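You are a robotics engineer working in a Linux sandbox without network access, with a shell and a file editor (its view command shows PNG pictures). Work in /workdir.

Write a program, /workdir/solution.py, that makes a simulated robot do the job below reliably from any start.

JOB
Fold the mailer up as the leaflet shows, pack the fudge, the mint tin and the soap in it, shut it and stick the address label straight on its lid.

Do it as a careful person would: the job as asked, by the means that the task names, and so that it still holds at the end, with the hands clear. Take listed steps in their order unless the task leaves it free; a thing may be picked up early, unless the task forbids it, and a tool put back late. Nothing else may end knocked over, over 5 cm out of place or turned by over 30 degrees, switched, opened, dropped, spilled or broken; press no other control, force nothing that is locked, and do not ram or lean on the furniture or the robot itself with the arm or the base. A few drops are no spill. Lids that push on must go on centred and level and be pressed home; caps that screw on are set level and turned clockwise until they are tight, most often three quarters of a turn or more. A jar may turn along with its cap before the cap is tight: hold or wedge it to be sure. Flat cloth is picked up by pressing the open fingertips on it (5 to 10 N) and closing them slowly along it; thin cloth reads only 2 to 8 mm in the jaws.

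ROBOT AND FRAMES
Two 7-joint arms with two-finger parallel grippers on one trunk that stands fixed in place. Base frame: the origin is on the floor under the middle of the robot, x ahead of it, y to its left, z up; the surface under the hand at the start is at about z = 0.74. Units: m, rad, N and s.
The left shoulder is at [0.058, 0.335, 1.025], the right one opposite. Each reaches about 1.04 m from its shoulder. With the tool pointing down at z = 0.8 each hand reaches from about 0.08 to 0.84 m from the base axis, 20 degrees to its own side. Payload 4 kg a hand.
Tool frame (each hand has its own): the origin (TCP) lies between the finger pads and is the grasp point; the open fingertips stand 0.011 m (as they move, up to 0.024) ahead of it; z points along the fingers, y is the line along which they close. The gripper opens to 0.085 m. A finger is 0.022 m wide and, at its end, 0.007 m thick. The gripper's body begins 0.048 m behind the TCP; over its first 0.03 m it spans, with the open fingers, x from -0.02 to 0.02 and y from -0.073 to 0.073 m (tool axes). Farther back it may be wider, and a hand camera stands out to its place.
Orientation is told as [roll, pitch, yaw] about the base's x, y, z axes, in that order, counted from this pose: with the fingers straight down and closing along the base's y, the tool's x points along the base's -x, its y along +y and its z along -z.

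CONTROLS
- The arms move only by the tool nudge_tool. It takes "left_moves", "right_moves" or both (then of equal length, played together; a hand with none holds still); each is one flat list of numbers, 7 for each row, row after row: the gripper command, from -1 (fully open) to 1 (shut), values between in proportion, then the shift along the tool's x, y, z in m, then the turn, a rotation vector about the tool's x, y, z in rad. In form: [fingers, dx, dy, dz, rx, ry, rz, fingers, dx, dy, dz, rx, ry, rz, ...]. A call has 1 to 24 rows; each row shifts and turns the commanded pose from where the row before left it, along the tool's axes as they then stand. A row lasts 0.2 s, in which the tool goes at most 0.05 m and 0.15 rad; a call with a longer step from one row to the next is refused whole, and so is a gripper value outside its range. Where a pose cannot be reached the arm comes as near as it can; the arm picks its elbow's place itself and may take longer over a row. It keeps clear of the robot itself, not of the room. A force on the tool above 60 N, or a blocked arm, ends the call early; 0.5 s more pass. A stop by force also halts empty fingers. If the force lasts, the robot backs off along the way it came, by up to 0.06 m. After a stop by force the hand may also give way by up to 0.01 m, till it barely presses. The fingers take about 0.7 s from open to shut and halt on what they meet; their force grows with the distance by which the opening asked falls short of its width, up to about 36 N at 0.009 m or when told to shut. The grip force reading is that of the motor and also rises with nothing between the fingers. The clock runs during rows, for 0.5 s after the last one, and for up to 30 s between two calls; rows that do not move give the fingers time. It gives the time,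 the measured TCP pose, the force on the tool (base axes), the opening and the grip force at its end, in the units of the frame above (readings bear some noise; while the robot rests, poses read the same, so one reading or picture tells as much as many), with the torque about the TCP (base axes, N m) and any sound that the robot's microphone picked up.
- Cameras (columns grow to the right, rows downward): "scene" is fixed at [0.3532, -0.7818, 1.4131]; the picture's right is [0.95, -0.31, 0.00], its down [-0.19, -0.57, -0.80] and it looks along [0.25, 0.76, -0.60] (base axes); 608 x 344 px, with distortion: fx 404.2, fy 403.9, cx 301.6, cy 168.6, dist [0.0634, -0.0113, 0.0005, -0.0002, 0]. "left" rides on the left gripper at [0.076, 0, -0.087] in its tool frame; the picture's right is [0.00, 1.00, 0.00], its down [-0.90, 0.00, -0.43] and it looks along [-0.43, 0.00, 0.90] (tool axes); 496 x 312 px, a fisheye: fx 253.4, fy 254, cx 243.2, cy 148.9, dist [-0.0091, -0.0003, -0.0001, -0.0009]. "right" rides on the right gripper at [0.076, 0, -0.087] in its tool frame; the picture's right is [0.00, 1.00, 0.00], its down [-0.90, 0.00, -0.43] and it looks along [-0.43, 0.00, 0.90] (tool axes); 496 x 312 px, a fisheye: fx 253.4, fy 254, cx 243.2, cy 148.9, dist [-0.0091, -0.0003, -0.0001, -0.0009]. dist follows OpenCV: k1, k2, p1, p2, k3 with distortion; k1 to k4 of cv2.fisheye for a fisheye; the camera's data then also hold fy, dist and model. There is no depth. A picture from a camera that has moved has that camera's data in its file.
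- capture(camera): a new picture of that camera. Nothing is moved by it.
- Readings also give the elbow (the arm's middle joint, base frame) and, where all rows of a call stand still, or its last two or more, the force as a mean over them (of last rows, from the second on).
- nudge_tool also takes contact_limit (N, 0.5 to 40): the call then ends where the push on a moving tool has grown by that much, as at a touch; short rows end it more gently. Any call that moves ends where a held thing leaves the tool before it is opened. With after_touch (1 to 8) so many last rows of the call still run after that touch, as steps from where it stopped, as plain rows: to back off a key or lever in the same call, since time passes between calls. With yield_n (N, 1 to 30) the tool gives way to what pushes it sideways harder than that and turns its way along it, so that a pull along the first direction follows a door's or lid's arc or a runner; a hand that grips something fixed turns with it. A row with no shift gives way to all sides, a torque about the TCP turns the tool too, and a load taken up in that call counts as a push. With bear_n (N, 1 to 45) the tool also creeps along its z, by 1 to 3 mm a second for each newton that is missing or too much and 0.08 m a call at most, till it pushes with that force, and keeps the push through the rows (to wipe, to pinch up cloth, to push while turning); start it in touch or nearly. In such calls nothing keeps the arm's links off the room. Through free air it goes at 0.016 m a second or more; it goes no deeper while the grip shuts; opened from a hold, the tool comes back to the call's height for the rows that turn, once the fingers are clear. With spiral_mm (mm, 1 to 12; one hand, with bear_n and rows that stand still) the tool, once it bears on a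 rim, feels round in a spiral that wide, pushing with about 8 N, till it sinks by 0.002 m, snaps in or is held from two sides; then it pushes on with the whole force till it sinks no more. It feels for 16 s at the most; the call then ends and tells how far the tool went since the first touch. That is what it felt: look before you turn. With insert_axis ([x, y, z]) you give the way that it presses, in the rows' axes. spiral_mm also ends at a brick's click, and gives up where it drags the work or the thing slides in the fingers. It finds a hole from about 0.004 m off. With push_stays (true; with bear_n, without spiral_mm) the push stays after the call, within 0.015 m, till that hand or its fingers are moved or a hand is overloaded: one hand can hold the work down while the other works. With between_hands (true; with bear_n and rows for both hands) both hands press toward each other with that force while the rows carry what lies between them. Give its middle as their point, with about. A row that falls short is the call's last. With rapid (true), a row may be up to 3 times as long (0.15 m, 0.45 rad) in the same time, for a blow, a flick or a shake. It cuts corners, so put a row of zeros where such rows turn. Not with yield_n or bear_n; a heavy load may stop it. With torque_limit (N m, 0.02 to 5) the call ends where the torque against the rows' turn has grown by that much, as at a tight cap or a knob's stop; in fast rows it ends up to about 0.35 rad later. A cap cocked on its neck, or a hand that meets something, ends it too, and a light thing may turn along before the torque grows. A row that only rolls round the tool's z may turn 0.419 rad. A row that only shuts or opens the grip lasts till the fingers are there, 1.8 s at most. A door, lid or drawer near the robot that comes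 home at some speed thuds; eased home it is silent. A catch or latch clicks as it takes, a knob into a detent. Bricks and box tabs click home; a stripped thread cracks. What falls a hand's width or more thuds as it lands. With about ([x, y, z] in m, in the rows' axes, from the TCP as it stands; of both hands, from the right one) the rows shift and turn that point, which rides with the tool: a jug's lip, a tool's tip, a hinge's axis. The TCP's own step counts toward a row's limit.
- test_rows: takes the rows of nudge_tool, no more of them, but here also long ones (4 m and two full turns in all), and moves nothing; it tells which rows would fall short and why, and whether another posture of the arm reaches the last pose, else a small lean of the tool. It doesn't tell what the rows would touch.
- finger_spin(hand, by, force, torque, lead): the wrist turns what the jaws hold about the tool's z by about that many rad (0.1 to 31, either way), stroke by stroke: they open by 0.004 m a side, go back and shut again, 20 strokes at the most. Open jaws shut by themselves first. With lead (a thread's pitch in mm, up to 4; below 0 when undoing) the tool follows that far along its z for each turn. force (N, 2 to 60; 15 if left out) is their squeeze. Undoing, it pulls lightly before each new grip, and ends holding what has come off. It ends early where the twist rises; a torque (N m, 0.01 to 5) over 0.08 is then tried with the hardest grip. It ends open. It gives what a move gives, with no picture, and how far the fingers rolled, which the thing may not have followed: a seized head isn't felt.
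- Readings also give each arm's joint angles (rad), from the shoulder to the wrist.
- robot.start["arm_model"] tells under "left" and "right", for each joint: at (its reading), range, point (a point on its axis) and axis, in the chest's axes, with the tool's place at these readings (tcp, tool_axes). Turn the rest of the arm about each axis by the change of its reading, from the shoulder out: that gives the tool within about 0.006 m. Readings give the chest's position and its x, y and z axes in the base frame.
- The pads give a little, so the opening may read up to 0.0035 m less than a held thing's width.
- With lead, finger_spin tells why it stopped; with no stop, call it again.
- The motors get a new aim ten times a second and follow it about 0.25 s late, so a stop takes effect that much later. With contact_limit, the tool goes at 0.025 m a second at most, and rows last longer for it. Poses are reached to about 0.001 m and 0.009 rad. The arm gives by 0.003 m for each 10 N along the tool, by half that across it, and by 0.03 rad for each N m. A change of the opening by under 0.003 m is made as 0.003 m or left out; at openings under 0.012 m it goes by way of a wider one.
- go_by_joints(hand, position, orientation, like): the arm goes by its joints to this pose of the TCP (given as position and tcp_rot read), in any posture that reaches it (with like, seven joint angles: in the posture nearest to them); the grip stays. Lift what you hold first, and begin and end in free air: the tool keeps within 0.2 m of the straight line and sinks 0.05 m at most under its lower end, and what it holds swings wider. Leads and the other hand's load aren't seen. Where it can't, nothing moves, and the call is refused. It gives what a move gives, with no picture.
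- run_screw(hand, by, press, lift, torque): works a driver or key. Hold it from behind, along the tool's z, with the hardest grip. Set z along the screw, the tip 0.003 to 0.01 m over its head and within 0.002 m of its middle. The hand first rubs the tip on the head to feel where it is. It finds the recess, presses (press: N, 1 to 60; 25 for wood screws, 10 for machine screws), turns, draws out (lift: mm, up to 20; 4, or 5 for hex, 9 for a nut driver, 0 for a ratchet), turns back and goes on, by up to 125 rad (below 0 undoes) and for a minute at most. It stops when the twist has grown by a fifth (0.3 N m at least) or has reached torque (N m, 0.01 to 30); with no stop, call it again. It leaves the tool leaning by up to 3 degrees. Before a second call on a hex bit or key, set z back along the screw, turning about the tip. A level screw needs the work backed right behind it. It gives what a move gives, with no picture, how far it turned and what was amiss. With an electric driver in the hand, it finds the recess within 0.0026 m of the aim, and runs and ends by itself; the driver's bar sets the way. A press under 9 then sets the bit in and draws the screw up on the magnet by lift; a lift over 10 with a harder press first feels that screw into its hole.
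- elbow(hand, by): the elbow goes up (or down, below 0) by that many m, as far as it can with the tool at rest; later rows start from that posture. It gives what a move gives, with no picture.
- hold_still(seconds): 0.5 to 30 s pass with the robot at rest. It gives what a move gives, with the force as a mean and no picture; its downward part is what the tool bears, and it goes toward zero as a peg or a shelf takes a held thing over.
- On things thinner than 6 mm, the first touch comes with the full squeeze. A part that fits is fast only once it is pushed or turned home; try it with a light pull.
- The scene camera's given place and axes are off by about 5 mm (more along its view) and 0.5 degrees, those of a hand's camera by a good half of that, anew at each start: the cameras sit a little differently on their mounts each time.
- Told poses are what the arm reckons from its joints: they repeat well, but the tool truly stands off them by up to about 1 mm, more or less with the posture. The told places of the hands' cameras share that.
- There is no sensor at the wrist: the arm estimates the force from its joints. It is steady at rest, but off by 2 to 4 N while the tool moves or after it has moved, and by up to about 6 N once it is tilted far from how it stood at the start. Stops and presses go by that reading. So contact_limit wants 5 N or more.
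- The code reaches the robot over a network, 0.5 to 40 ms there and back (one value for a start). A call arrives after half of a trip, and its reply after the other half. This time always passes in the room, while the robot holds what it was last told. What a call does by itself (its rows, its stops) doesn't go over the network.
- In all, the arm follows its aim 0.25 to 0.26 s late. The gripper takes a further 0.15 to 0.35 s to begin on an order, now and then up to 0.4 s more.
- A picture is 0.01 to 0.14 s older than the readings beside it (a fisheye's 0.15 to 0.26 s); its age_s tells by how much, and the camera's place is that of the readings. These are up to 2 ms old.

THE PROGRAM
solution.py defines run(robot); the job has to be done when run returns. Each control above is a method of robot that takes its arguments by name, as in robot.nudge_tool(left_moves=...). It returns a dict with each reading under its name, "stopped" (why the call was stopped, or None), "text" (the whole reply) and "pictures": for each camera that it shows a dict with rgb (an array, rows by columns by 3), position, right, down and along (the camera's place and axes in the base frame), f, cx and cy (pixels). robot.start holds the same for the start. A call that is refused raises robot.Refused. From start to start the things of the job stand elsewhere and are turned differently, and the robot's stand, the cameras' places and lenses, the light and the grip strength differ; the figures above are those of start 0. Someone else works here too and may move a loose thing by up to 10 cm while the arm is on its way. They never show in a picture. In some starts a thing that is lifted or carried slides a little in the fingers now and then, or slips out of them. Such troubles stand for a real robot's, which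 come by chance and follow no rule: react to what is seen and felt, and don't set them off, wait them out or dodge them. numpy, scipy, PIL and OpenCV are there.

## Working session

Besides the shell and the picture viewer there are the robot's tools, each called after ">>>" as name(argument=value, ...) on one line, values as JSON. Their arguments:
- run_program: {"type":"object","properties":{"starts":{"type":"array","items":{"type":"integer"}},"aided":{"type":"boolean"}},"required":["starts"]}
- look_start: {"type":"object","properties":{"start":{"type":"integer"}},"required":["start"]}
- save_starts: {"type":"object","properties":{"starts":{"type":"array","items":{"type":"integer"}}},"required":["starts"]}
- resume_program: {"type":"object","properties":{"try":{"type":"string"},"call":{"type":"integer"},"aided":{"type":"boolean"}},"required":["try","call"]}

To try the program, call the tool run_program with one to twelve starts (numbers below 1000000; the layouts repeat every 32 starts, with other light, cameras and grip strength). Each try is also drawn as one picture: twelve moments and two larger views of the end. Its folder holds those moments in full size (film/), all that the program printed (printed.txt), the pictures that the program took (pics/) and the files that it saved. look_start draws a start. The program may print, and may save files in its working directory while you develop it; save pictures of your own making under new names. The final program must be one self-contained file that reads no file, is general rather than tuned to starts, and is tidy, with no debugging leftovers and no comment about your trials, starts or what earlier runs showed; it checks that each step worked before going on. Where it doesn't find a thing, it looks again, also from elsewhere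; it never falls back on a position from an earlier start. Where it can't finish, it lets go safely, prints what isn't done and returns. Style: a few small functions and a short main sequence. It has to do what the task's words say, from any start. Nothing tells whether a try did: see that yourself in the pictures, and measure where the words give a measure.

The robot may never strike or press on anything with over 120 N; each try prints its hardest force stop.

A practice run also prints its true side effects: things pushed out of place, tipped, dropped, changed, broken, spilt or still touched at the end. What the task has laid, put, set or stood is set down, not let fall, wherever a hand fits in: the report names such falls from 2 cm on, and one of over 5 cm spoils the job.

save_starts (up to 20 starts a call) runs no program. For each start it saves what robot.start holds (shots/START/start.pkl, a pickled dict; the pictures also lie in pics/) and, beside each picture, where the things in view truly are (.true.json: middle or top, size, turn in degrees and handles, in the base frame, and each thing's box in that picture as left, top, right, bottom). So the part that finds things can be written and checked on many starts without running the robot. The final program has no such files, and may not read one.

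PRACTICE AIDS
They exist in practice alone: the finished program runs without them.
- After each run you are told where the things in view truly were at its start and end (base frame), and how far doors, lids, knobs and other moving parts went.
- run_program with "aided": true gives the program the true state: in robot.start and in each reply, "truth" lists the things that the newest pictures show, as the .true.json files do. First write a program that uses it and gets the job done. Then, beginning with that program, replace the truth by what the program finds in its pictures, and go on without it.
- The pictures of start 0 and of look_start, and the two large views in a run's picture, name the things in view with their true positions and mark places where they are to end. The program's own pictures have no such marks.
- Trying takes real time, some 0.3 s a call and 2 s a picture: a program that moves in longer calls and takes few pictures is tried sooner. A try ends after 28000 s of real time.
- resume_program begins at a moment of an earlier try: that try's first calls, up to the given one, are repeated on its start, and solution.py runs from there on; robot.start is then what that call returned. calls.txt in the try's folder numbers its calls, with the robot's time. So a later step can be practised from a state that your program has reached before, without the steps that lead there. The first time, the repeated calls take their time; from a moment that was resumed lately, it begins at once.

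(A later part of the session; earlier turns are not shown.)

```bash
cd /workdir && cat src/4_lay.py | grep -v '# DEV'
```

```text
# ---------------------------------------------------------------- laying the work out

MIDDLE, RADIUS = shift(y=0.05), 0.275  # of the circle round the flat blank
GRIPS = {name: tip(z=0.0055, lean_y=12 if name == 'fudge' else -18, opening=GOODS[name][1]) for name in GOODS}


def locate(bot, name, hand):
    """Look for a thing from above, then from other places."""
    for y in (0.3, 0.42, 0.16):
        bot.go(hand, overview(hand, y))
        found = find(bot.views(hand), name)
        if found:
            return found
    raise Failed(f'the {name} is not seen')


def calibrate(bot):
    """See the flat blank from several sides, to learn its place and how the cameras sit on the hands."""
    mounts = {(kind, hand, i): spread for kind, spread in (('offset', 0.003), ('tilt', 0.4))
              for hand in HANDS for i in range(3)}
    for _ in range(3):
        bot.move({hand: [OPEN, overview(hand)] for hand in HANDS})
        views = bot.views()
        bot.mailer = find(views, 'mailer') or locate(bot, 'mailer', LEFT)
        middle = on_table(*point(bot.box @ MIDDLE)[:2])
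        tour = {h: [middle @ tip(h * 0.2, -0.06, 0.2, 0, h * 20), middle @ tip(h * 0.2, 0, 0.24, -h * 90, h * 35),
                    middle @ tip(h * 0.14, 0, 0.22, -h * 180, h * 10, -20)] for h in HANDS}
        for stop in range(3):
            bot.move({hand: [tour[hand][stop]] for hand in HANDS})
            views += bot.views()
        bot.move({hand: [tour[hand][1], overview(hand)] for hand in HANDS})
        state = fit(views, 'mailer', bot.mailer, {**PLACE, **mounts})
        if state['agreement'] > 0.85:
            bot.mounts.update({key: state.pop(key) for key in mounts})
            bot.mailer = state
            return views
    raise Failed('the blank could not be measured')


def plan(bot, views):
    """Choose where the mailer is worked on: clear of the table's edge, the leaflet and the feeder."""
    label = find(views[1:2], 'label') or locate(bot, 'label', RIGHT)
    label['yaw'] = wrap(label['yaw'], -180, 180)
    bot.feeder = max(point(on_table(**label), x, y)[1] for x in (-0.06, 0.06) for y in (-0.026, 0.092))
    y = max(0.03, bot.feeder + 0.375)
    top = table_top(views)
    bot.edge, bot.end = np.percentile(GRID[top, 0], 0.5), np.percentile(GRID[top, 1], 99.5)
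    behind = (GRID[..., 0] > bot.edge + 0.3) & (abs(GRID[..., 1] - y) < 0.2) & ~top & ~from_above(views, 'mailer')
    leaflet = GRID[largest(cv2.morphologyEx(np.uint8(behind), cv2.MORPH_OPEN, np.ones((4, 4))))]
    room = np.min(leaflet[:, 0] - np.sqrt(RADIUS ** 2 - (leaflet[:, 1] - y) ** 2), initial=1) - 0.055
    flat = min(np.clip(bot.edge + 0.07, 0.49, 0.555), room)
    bot.flat_place, bot.far_place, bot.place = (
        on_table(x, y, -91.5 + 50 * y) for x in (flat, max(0.57, bot.edge + 0.115), max(0.515, bot.edge + 0.05)))
    bot.packing_place = on_table(max(0.53, bot.edge + 0.06), 0.02)


def leeway(bot, spots):
    """How far spots on the table lie from where the blank and the left hand will pass."""
    beside = spots[:, 1] - point(bot.packing_place)[1] - 0.19
    if ('top', RIGHT) in bot.mailer:
        return beside
    way = np.linspace(point(bot.box @ MIDDLE), point(bot.flat_place @ MIDDLE), 10)[:, None, :2]
    return np.min([norm(spots - way, axis=2).min(0) - RADIUS, norm(spots - point(bot.place, -0.28)[:2], axis=1) - 0.06,
                   beside], 0)


def bearing(state):
    """The direction from the left shoulder to a thing."""
    return np.degrees(np.arctan2(state['y'] - SHOULDER[1], state['x'] - SHOULDER[0]))


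def grip(name, state):
    """The left hand's pose for the grip with which one of the goods is packed. None if it is out of reach."""
    least = np.clip(bearing(state) - 10, -5, 25)
    for spin in sorted(wrap(state['yaw'] + half, least) for half in (0, 180)):
        pose = on_table(state['x'], state['y'], spin - 90) @ GRIPS[name]
        if spin < least + 255 and 0.27 < stretch(LEFT, pose) < 0.715:
            return pose
    return None


def far_grip(name, state):
    """The pose for a grip that reaches farther. None if it would lean so that one finger passes over the good."""
    place = on_table(state['x'], state['y'], wrap(state['yaw'], 20, 180) - 90)
    pose = leaning(LEFT, place @ tip(z=0.0065, opening=GOODS[name][1]))
    return pose if abs(pose[2, 1]) < sin(7) else None


def rake(bot, name, state):
    """Draw one of the goods a little toward the shoulder, with the fingertips behind it."""
    outward = on_table(state['x'], state['y'], bearing(state) - 90)
    behind = np.max((rims(name, state)[0] - point(outward)) @ outward[:3, 1]) + 0.025
    above, start, end = (leaning(LEFT, outward @ tip(0, y, z, 180, opening=0.03))
                         for y, z in ((behind, 0.07), (behind, 0.01), (-0.015, 0.008)))
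    bot.go(LEFT, 0.03, above, above, start)
    bot.go(LEFT, end, step=0.015)
    bot.go(LEFT, above)


def squeeze(bot, name):
    """Shut the fingers on a good. They feel their way to the fudge's carton, which a full squeeze would crush."""
    width = GOODS[name][1]
    for short in np.arange(0.0007 if name == 'fudge' else 0.002, 0.0032, 0.00015):
        bot.go(LEFT, width + 0.004, width - short)
        if bot.read(LEFT, 'grip_force') > 1.25:
            return True
    return False


def still_there(bot, name, state):
    """A closer look at one of the goods. None if it no longer lies where it lay."""
    now = best([track(bot.views(LEFT), name, state)], 0.45)
    return now if now and near(inv(on_table(**state)) @ on_table(**now), 0.012, 10) else None


def pick(bot, name, choose):
    """Take one of the goods with the left hand and lift it just over the others. Returns where it lay, or None."""
    state = locate(bot, name, LEFT)
    for height in (0.12, 0.035, 0.025):
        pose = choose(name, state) if state else None
        if pose is None:
            return None
        bot.go(LEFT, GOODS[name][1] + 0.018, up(pose, height))
        if height > 0.03:
            state = still_there(bot, name, state)
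    bot.go(LEFT, pose, step=0.01)
    if not squeeze(bot, name):
        bot.go(LEFT, GOODS[name][1] + 0.018, up(pose, 0.1))
        return None
    bot.taken = {LEFT: pose}
    bot.go(LEFT, up(pose, 0.019), step=0.01)
    return state


def set_down(bot, pose, opening):
    bot.go(LEFT, pose, step=0.008)
    bot.taken = {}
    bot.go(LEFT, opening)


def gap(spots, name, state):
    """How far spots on the table lie from one of the goods."""
    own = (spots - [state['x'], state['y']]) @ on_table(**state)[:2, :2]
    return np.max(abs(own) - np.divide(GOODS[name], 2), 1)


def free_spot(bot, name, state, others):
    """The nearest spot for one of the goods that is within reach, on the table and clear of all else."""
    def slack(spots):
        return np.min([leeway(bot, spots), spots[:, 0] - bot.edge, bot.end - spots[:, 1]]
                      + [gap(spots, *other) - 0.025 for other in others.items()], 0)

    here, spots = np.array([state['x'], state['y']]), GRID[::3, ::3].reshape(-1, 2)
    spots = spots[abs(norm(spots - SHOULDER[:2], axis=1) - 0.51) < 0.155]
    room = np.min([slack(spots + p - here) for p in rims(name, state)[0][:, :2]], 0)
    if room.max() < 0.005:
        raise Failed(f'there is no room for the {name}')
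    return min(spots[room >= min(room.max(), 0.025)],
               key=lambda p: (grip(name, dict(state, x=p[0], y=p[1])) is None, norm(p - here)))


def put_aside(bot, name, others):
    with contextlib.suppress(Slipped):
        state = pick(bot, name, far_grip)
        if not state:
            return
        x, y = free_spot(bot, name, state, others)
        there = shift(x - state['x'], y - state['y']) @ bot.taken[LEFT]
        bot.go(LEFT, up(there, 0.019), step=0.025)
        set_down(bot, there, GOODS[name][1] + 0.018)
    bot.go(LEFT, up(bot.aim[LEFT], 0.1))


def make_room(bot, names, wanted=None):
    """See to it that these goods lie out of the way, and that the wanted one lies within reach."""
    for _ in range(16):
        bot.go(LEFT, overview(LEFT))
        views = bot.views(LEFT)
        goods = {name: find(views, name) or locate(bot, name, LEFT) for name in names}
        amiss = [name for name, state in goods.items()
                 if leeway(bot, rims(name, state)[0][:, :2]).min() < 0 or name == wanted and grip(name, state) is None]
        if not amiss:
            return
        name = max(amiss, key=lambda name: goods[name]['y'])
        state = goods.pop(name)
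        if far_grip(name, state) is None:
            rake(bot, name, state)
        else:
            put_aside(bot, name, goods)
    raise Failed('the goods are in the way')


def slide(bot, goal, *creases):
    """Slide and turn the mailer to a place, under a fingertip of each hand. The right one keeps off the feeder."""
    for _ in range(14):
        now, to = bot.box @ MIDDLE, goal @ MIDDLE
        angle = np.degrees(twist(now, to)[2])
        if norm(point(bot.box) - point(goal)) < 0.012 and abs(angle) < 3:
            return
        angle = 0 if norm(point(now) - point(to)) > 0.04 and abs(angle) > 10 else np.clip(1.6 * angle, -70, 70)
        to = frame((now @ turn('z', angle))[:3, :3], point(to))
        across = on_table(*point(bot.box, 0, 0.005)[:2], -90 - angle / 2)
        out = {LEFT: -0.12, RIGHT: np.clip(point(across)[1] - bot.feeder - 0.105, 0.04, 0.12)}
        tips = {h: on_table(*point(across, out[h])[:2]) @ tip(0, 0, 2 * CARD, 0, h * 15, -12) for h in HANDS}
        bot.move({hand: [SHUT, back(tips[hand], 0.12), back(tips[hand], 0.01)] for hand in HANDS})
        bot.move({hand: [up(tips[hand], -0.003)] for hand in HANDS}, step=0.005)
        count = int(2 + abs(angle) / 8)
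        bot.move({hand: [shift(*point(blend(now, to, t) @ inv(now) @ across, out[hand]) - point(across, out[hand]))
                         @ bot.aim[hand] for t in np.linspace(0, 1.08, count)[1:]] for hand in HANDS}, step=0.025)
        bot.move({hand: [back(bot.aim[hand], 0.12)] for hand in HANDS})
        bot.look(*creases)
    raise Failed('the mailer does not slide into place')


def lay_out(bot):
    for hand in HANDS:
        bot.home(hand)
    plan(bot, calibrate(bot))
    make_room(bot, GOODS)
    bot.look()
    slide(bot, bot.flat_place)
```

```bash
cd /workdir && cat src/5_fold.py src/6_pack.py | grep -v '# DEV'
```

```text
# ---------------------------------------------------------------- folding the tray

SET = 8  # seconds for which a crease is held bent past its angle, since card springs back
PRESS = 47  # N with which tabs are pressed home
WALLS = ('wall', FRONT), ('wall', BACK)
EARS = [('ear', side, end) for side in HANDS for end in (FRONT, BACK)]


def hold(bot, hand, pose, opening, push=0.012):
    """Press on the card that the fingertips touch at this pose."""
    bot.go(hand, opening, up(pose, 0.1), up(pose, 0.012))
    bot.go(hand, up(pose, -push), step=0.006)


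def let_go(bot, hand):
    """Open, if shut on card, and draw the hand back along its fingers."""
    if 0.001 < bot.read(hand, 'opening') < 0.025:
        bot.go(hand, 0.04)
    bot.go(hand, back(bot.aim[hand], 0.1))


def lift_edge(bot, hand, hinge, along, length, spin):
    """Feel for the table beside a flat panel, then bend the panel up by rubbing the fingertip up its edge."""
    def at(a, r):
        return hinge @ tip(r * cos(a) + 0.0075, along, r * sin(a) - 0.0022, spin)

    start = at(0, length + 0.008)
    bot.go(hand, SHUT, up(start, 0.1), up(start, 0.01))
    bot.go(hand, up(start, -0.003), step=0.004)
    hinge = up(hinge, (point(bot.pose(hand)) - point(start))[2] - 0.001)
    arc = np.degrees(np.r_[0, 0, np.arange(0.01, length * 1.5, 0.015)] / length)
    with contextlib.suppress(Blocked):  # the fingertip may catch on the edge; the caller looks at what came of it
        bot.go(hand, at(0, length + 0.008), at(0, length),
               *[at(a, length - np.interp(a, [20, 70], [0.007, 0.004])) for a in (*arc, 90)])
        bot.go(hand, at(75, length))
    bot.go(hand, at(60, length + 0.02))


def push_over(bot, hand, at, radius, way_in, angle):
    """Get a fingertip under a lifted panel and push it over. at(d, z) is d outside the hinge and z high."""
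    def arc(start, stop):
        return [at(radius * cos(a), radius * sin(a) + 0.002) for a in np.linspace(start, stop, 6)]

    bot.go(hand, up(at(*way_in[0]), 0.06), at(*way_in[0]))
    bot.go(hand, *[at(*p) for p in way_in[1:]], at(0, radius + 0.002), step=0.015)
    bot.go(hand, *arc(100, angle))
    bot.wait(SET)
    bot.go(hand, *arc(angle - 12, 80), at(0.02, 0.11))


def lift_ear(bot, end):
    """Bend a wall's left ear up a little, as a handle."""
    box, ear = bot.box, ('ear', LEFT, end)
    way = [box @ tip(-0.22, 0, 0.2, 90), box @ tip(-0.17, end * 0.088, 0.12, 180)]
    bot.go(LEFT, SHUT, *way)
    hold(bot, RIGHT, box @ tip(0, end * 0.088, 0.0055, 0, 25), SHUT)
    lift_edge(bot, LEFT, box @ ear_hinge(LEFT, end, 0), -end * 0.029, 0.053, 0)
    bot.go(LEFT, *way[::-1])
    let_go(bot, RIGHT)
    bot.mailer[ear] = 40
    bot.look(ear)
    return bot.mailer[ear] > 25


def raise_wall(bot, end):
    """Pinch the lifted ear and swing its wall up and over."""
    def at(a):
        plate = ear_hinge(LEFT, end, a) @ fold(np.interp(a, [0, 80, 100, 147], [45, 0, -3, -18]))
        pinch = shift(0.016, -end * 0.038) @ turn('z', -end * 22) @ fold(90) @ turn('z', -end * 90)
        return back(box @ plate @ pinch, tip_ahead(SHUT))

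    box, ear, now = bot.box, ('ear', LEFT, end), bot.mailer.get(('wall', end), 0)
    clear = box @ tip(-0.24, 0, 0.2, 90, -20)
    bot.go(LEFT, 0.025, clear, back(at(now), 0.06))
    bot.go(LEFT, at(now), step=0.015)
    bot.go(LEFT, SHUT)
    bot.go(LEFT, *map(at, np.linspace(now, 146, 19)[1:]))
    bot.wait(SET)
    bot.go(LEFT, *map(at, np.linspace(134, 82, 9)))
    bot.go(LEFT, 0.04)
    bot.go(LEFT, back(at(82), 0.06), clear)
    bot.mailer.update({('wall', end): 80, ear: 5})
    bot.look(('wall', end), ear)
    return bot.mailer['wall', end] > 73


def fold_ears(bot, side):
    """Sweep the two ears of one side inward, while the other hand holds the base."""
    def at(end, a, r=0.042):
        x, y, _ = point(ear_hinge(side, end, 85) @ fold(a), r, 0, -0.009)
        heading = turn('z', -side * end * np.interp(a, [0, 150], [-15, 25]))
        spin = -side * np.interp(a, [0, 60], [20, 0]) * (end == BACK)
        z = np.interp(a, [0, 90], [0.012, 0.02])
        return box @ shift(x, y, z) @ heading @ tip(0, 0, 0, spin, side * (47 + 5 * end))

    box, ears = bot.box, [('ear', side, FRONT), ('ear', side, BACK)]
    hold(bot, -side, box @ tip(0.04 if side == LEFT else -0.025, -0.005, 0.005, 0, 0, -12, 0.04), 0.04)
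    for ear in ears:
        if bot.mailer.get(ear, 0) < 70:
            start = at(ear[2], -45, 0.05)
            bot.go(side, SHUT, up(back(start, 0.08), 0.04))
            bot.go(side, start, start, *[at(ear[2], a) for a in range(-20, 161, 10)])
            bot.wait(SET)
            bot.go(side, *[at(ear[2], a) for a in range(130, 69, -20)], back(at(ear[2], 70), 0.12))
            bot.mailer[ear] = 90
    bot.park(side)
    bot.go(-side, up(bot.aim[-side], 0.12))
    bot.look(*WALLS, *ears)
    return all(bot.mailer[ear] > 70 for ear in ears)


def pull_upright(bot, end):
    """Pull a wall that leans out upright by its left ear."""
    def at(a):
        return (bot.box @ wall_hinge(end) @ fold(a - 90) @ inv(wall_hinge(end))
                @ tip(-0.095, end * 0.022, 0.04, 0, 0, -15 if end == BACK else 10))

    now = bot.mailer['wall', end]
    bot.go(LEFT, 0.04, back(at(now), 0.08), back(at(now), 0.05), back(at(now), 0.05), at(now))
    bot.go(LEFT, SHUT)
    bot.go(LEFT, *map(at, np.linspace(now, 94, 6)))
    bot.wait(1)
    bot.go(LEFT, 0.04)
    bot.go(LEFT, back(at(94), 0.08))
    bot.mailer['wall', end] = 82
    bot.look(*WALLS, *EARS)
    return bot.mailer['wall', end] > 73


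def clamp(bot, side):
    """Hold the mailer by what stands on one side: its finished wall, or its two ears."""
    def at(z, y=0.008):
        return bot.box @ tip(side * 0.095, y, z, 0, 0, -25)

    bot.go(side, 0.04, at(0.13, -0.02), at(0.09, -0.01), at(0.09, -0.01), at(0.022))
    bot.go(side, SHUT)
    bot.go(side, at(0.018), step=0.005)


def bend_inner(bot, side):
    """Crease a side's inner wall so that it stands up."""
    box, inner = bot.box, ('inner', side)
    if bot.mailer.get(inner, 0) < 25:
        lift_edge(bot, side, box @ side_hinge(side) @ shift(0.0759), 0, 0.0653, 90 * side - 90)
    push_over(bot, side, lambda d, z: box @ tip(side * (0.1817 + d), 0, z, 0, side * 15), 0.04,
              [(0.075, 0.015), (0.06, 0.015), (0.045, 0.022), (0.025, 0.036)], 170)
    bot.mailer[inner] = 90
    bot.look(*WALLS, inner, hands=[side])
    return bot.mailer[inner] > 65


def lift_outer(bot, side):
    """Lift a side's outer wall by the inner one, far enough for a finger to get under it."""
    def at(outer, inner, r=0.042):
        x, _, z = point(side_hinge(side) @ fold(outer) @ shift(0.0759) @ fold(inner), r)
        return bot.box @ tip(x, -0.01, z, 0, -side * (outer + inner - 90))

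    bot.go(side, 0.05, at(0, 90, 0.092), at(0, 90, 0.092), at(0, 90))
    bot.go(side, SHUT)
    bot.go(side, *[at(a, 90 - 0.58 * a) for a in range(4, 49, 4)])
    bot.go(side, 0.045)
    bot.go(side, bot.box @ tip(side * 0.125, -0.01, 0.14))
    bot.mailer['outer', side] = 25
    bot.look(*WALLS, ('outer', side), ('inner', side), hands=[side])
    return bot.mailer['outer', side] > 10


def roll_in(bot, side):
    """Raise the outer wall with one finger, roll the inner wall in with the other and press its tabs home."""
    def outside(x, z, opening, lean=0):
        y = np.interp(z, [0.02, 0.05], [0.012, 0]) * (lean == 0)
        return (box @ tip(side * (0.0995 + x), y, z, 0, side * lean, lean / 3 - 20, opening)
                @ shift(y=side * opening / 2))

    def under(a, opening):
        return outside(0.064 * cos(a), 0.06 * sin(a), opening, 60)

    def inside(x, z, opening=0.019):
        return box @ tip(side * x, 0.012, z, 0, -side * 4, -24, opening) @ shift(y=-side * opening / 2)

    box = bot.box
    bot.go(side, OPEN, *[outside(x, z, OPEN, 60) for x, z in ((0.14, 0.11), (0.125, 0.013), (0.11, 0.013))])
    bot.go(side, under(13, OPEN), step=0.02)
    bot.go(side, *[under(a, OPEN) for a in range(20, 61, 10)])
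    bot.go(side, 0.036, *[under(60, opening) for opening in (OPEN, 0.06, 0.036)])
    bot.go(side, *[under(a, 0.036) for a in (70, 80, 90)])
    bot.go(side, *[outside(0, 0.05 + lean / 6000, 0.036, lean) for lean in range(55, -1, -5)])
    bot.go(side, outside(0, 0.04, 0.036), outside(0, 0.022, 0.036), step=0.008)
    bot.go(side, SHUT, *[outside(0, 0.022, opening) for opening in np.linspace(0.036, 0.009, 5)])
    bot.wait(4)
    bot.go(side, 0.019, inside(0.092, 0.02))
    bot.go(side, inside(0.1, 0.02))
    bot.go(side, inside(0.1, 0.003), 0.013, step=0.004)
    for z in np.arange(0, -0.025, -0.003):
        if norm(bot.read(side, 'ft_force')) < PRESS:
            bot.go(side, inside(0.1, z))
    bot.wait(3)
    bot.go(side, inside(0.091, 0.02))
    bot.go(side, 0.04)
    bot.go(side, inside(0.075, 0.12, 0.04))
    bot.mailer.update({(crease, side): 90 for crease in ('outer', 'top', 'inner')})
    bot.look(('wall', BACK), ('outer', side), hands=[side])
    return 'click' in bot.heard and bot.mailer['outer', side] > 60


def until(step, bot, *args, tries=3):
    """Repeat a step until its own check finds it done."""
    if not any(step(bot, *args) for _ in range(tries)):
        raise Failed(f"{step.__name__.replace('_', ' ')} did not work")


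def fold_side(bot, side):
    clamp(bot, -side)
    bot.look(*WALLS, hands=[side])
    bot.heard = ''
    for step in (bend_inner, lift_outer, roll_in):
        until(step, bot, side)
    if side == LEFT:  # pressing the other ears down draws the front and back walls in against the finished side
        bot.go(RIGHT, up(bot.aim[RIGHT], -0.018), bot.aim[RIGHT], step=0.003)
    else:
        bot.go(LEFT, up(bot.packing_place @ inv(bot.box) @ bot.aim[LEFT], 0.003), step=0.012)
        bot.mailer.update(x=point(bot.packing_place)[0], y=point(bot.packing_place)[1], yaw=-90)
    let_go(bot, -side)
    bot.look(*WALLS, ('outer', side))


def fold_tray(bot):
    for end, next_place in ((BACK, bot.far_place), (FRONT, bot.place)):
        until(lift_ear, bot, end)
        until(raise_wall, bot, end)
        slide(bot, next_place, *WALLS)
    for side in HANDS:
        until(fold_ears, bot, side)
    for end in (BACK, FRONT):
        until(pull_upright, bot, end)
    for side in HANDS:
        fold_side(bot, side)



# ---------------------------------------------------------------- packing

SLOTS = {'mint tin': shift(0, 0.007, CARD), 'soap': shift(0, 0.007, CARD + GOODS_HEIGHT),
         'fudge': shift(0, 0.004, CARD + 2 * GOODS_HEIGHT + 0.0047) @ turn('x', 10) @ turn('z', 90)}


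def check_held(bot, name):
    """See that the left hand still holds the good."""
    top = bot.aim[LEFT] @ inv(GRIPS[name]) @ shift(z=GOODS_HEIGHT)
    view, = bot.views(LEFT)
    seen = view.sample(view.mask(name), np.array([point(top, 0.3 * y, y) for y in np.linspace(-0.03, 0.03, 30)]))
    if seen.mean() < 0.2 and bot.read(LEFT, 'grip_force') < 1:
        bot.taken = {}
        raise Slipped(f'the {name} is not in the hand')


def pack(bot, name):
    """Lay one of the goods on the stack in the mailer: the hand has no room to put them side by side."""
    make_room(bot, list(SLOTS)[list(SLOTS).index(name):], name)
    beside = bot.box @ shift(-0.27, -0.03, 0.019) @ turn('z', 90 * (name == 'fudge')) @ GRIPS[name]
    with contextlib.suppress(Slipped):
        if not pick(bot, name, grip):
            return False
        bot.go(LEFT, beside, up(beside, 0.075), step=0.025)
        bot.look(hands=[RIGHT])
        check_held(bot, name)
        goal = SLOTS[name] @ GRIPS[name]
        over = [bot.box @ shift(0, -0.2 * z, z) @ goal for z in (0.1 - point(SLOTS[name])[2], 0.015)]
        bot.go(LEFT, *over, step=0.02)
        set_down(bot, bot.box @ goal, GOODS[name][1] + 0.007)
    bot.go(LEFT, back(bot.aim[LEFT], 0.12))
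    seen = GRID[from_above(bot.views(LEFT), name, point(SLOTS[name])[2] + GOODS_HEIGHT)]
    bot.go(LEFT, up(beside, 0.13))
    inside = abs((seen - point(bot.box)[:2]) @ bot.box[:2, :2]) < [0.09, 0.06]
    return inside.all(1).sum() > 60


def pack_goods(bot):
    for name in SLOTS:
        until(pack, bot, name, tries=8)
```

```bash
cd /workdir && cp solution.py final_123.py && md5sum solution.py; sed -n '/^def rub_label/,$p' solution.py
```

```text
11dd83a813253c66ce5dfc436805ffaa  solution.py
def rub_label(bot):
    """Rub the label down in gentle strokes from back to front. The fingers come off it at its middle."""
    for x in (0, -0.011, 0.011):
        bot.go(LEFT, on_label(bot, x, 0.03, 0.015), step=0.01)
        bot.go(LEFT, *(on_label(bot, x, y, -RUB_DEPTH) for y in (0.03, -0.04, 0)), step=0.006)
        held_back = point(bot.pose(LEFT))[2] - point(bot.aim[LEFT])[2]
        bot.go(LEFT, on_label(bot, x, 0, 0.015), step=0.01)
        if held_back < RUB_DEPTH / 4:
            raise Failed('the fingers do not bear on the label')


def stick_label(bot):
    """The label is pressed on before the fingers let go of it, since its glue holds on to them."""
    try:
        label, roll = reach_label(bot)
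        peel_label(bot, label, roll)
        bot.look(hands=[LEFT])
        aim = lay_label(bot, roll)
    except Slipped:
        bot.taken = {}
        bot.go(RIGHT, up(bot.aim[RIGHT], 0.05))
        return False
    hold(bot, LEFT, on_label(bot, 0, 0.025, 0), SPREAD)
    bot.taken = {}
    bot.go(RIGHT, 0.012, bot.aim[RIGHT] @ shift(y=0.006))
    bot.go(RIGHT, aim @ by_tab(roll, -0.03, 0.025, 50) @ shift(y=0.006), step=0.005)
    bot.go(RIGHT, aim @ by_tab(roll, -0.05, 0.08), bot.perch(RIGHT))
    with rim_held(bot):
        rub_label(bot)
    bot.go(LEFT, OPEN, bot.box @ LABEL_PLACE @ LABEL_VIEW)
    if not near(label_offset(bot, LEFT, bot.box @ LABEL_PLACE), 0.012, 5):
        raise Failed('the label is not stuck on straight')
    return True


def label_mailer(bot):
    until(stick_label, bot)


# ---------------------------------------------------------------- the job

def withdraw(bot):
    """Put back what a hand still carries, let go of the mailer and take the hands clear."""
    for hand in HANDS:
        with contextlib.suppress(Failed, bot.robot.Refused):
            if hand in bot.taken:
                pose = bot.taken.pop(hand)
                bot.go(hand, up(bot.aim[hand], 0.08), up(pose, 0.1), pose, step=0.02)
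                bot.go(hand, bot.opening[hand] + 0.025)
            if point(bot.aim[hand])[2] < TABLE + 0.23:
                let_go(bot, hand)
                bot.go(hand, shift(y=-hand * 0.1) @ bot.aim[hand])
            bot.go(hand, overview(hand))


def run(robot):
    bot = Bot(robot)
    steps = [lay_out, fold_tray, pack_goods, shut_mailer, label_mailer]
    try:
        while steps:
            steps[0](bot)
            del steps[0]
    except (Failed, robot.Refused) as why:
        print(f'Stopped: {why}. Not done:', ', '.join(step.__name__.replace('_', ' ') for step in steps))
    withdraw(bot)
```

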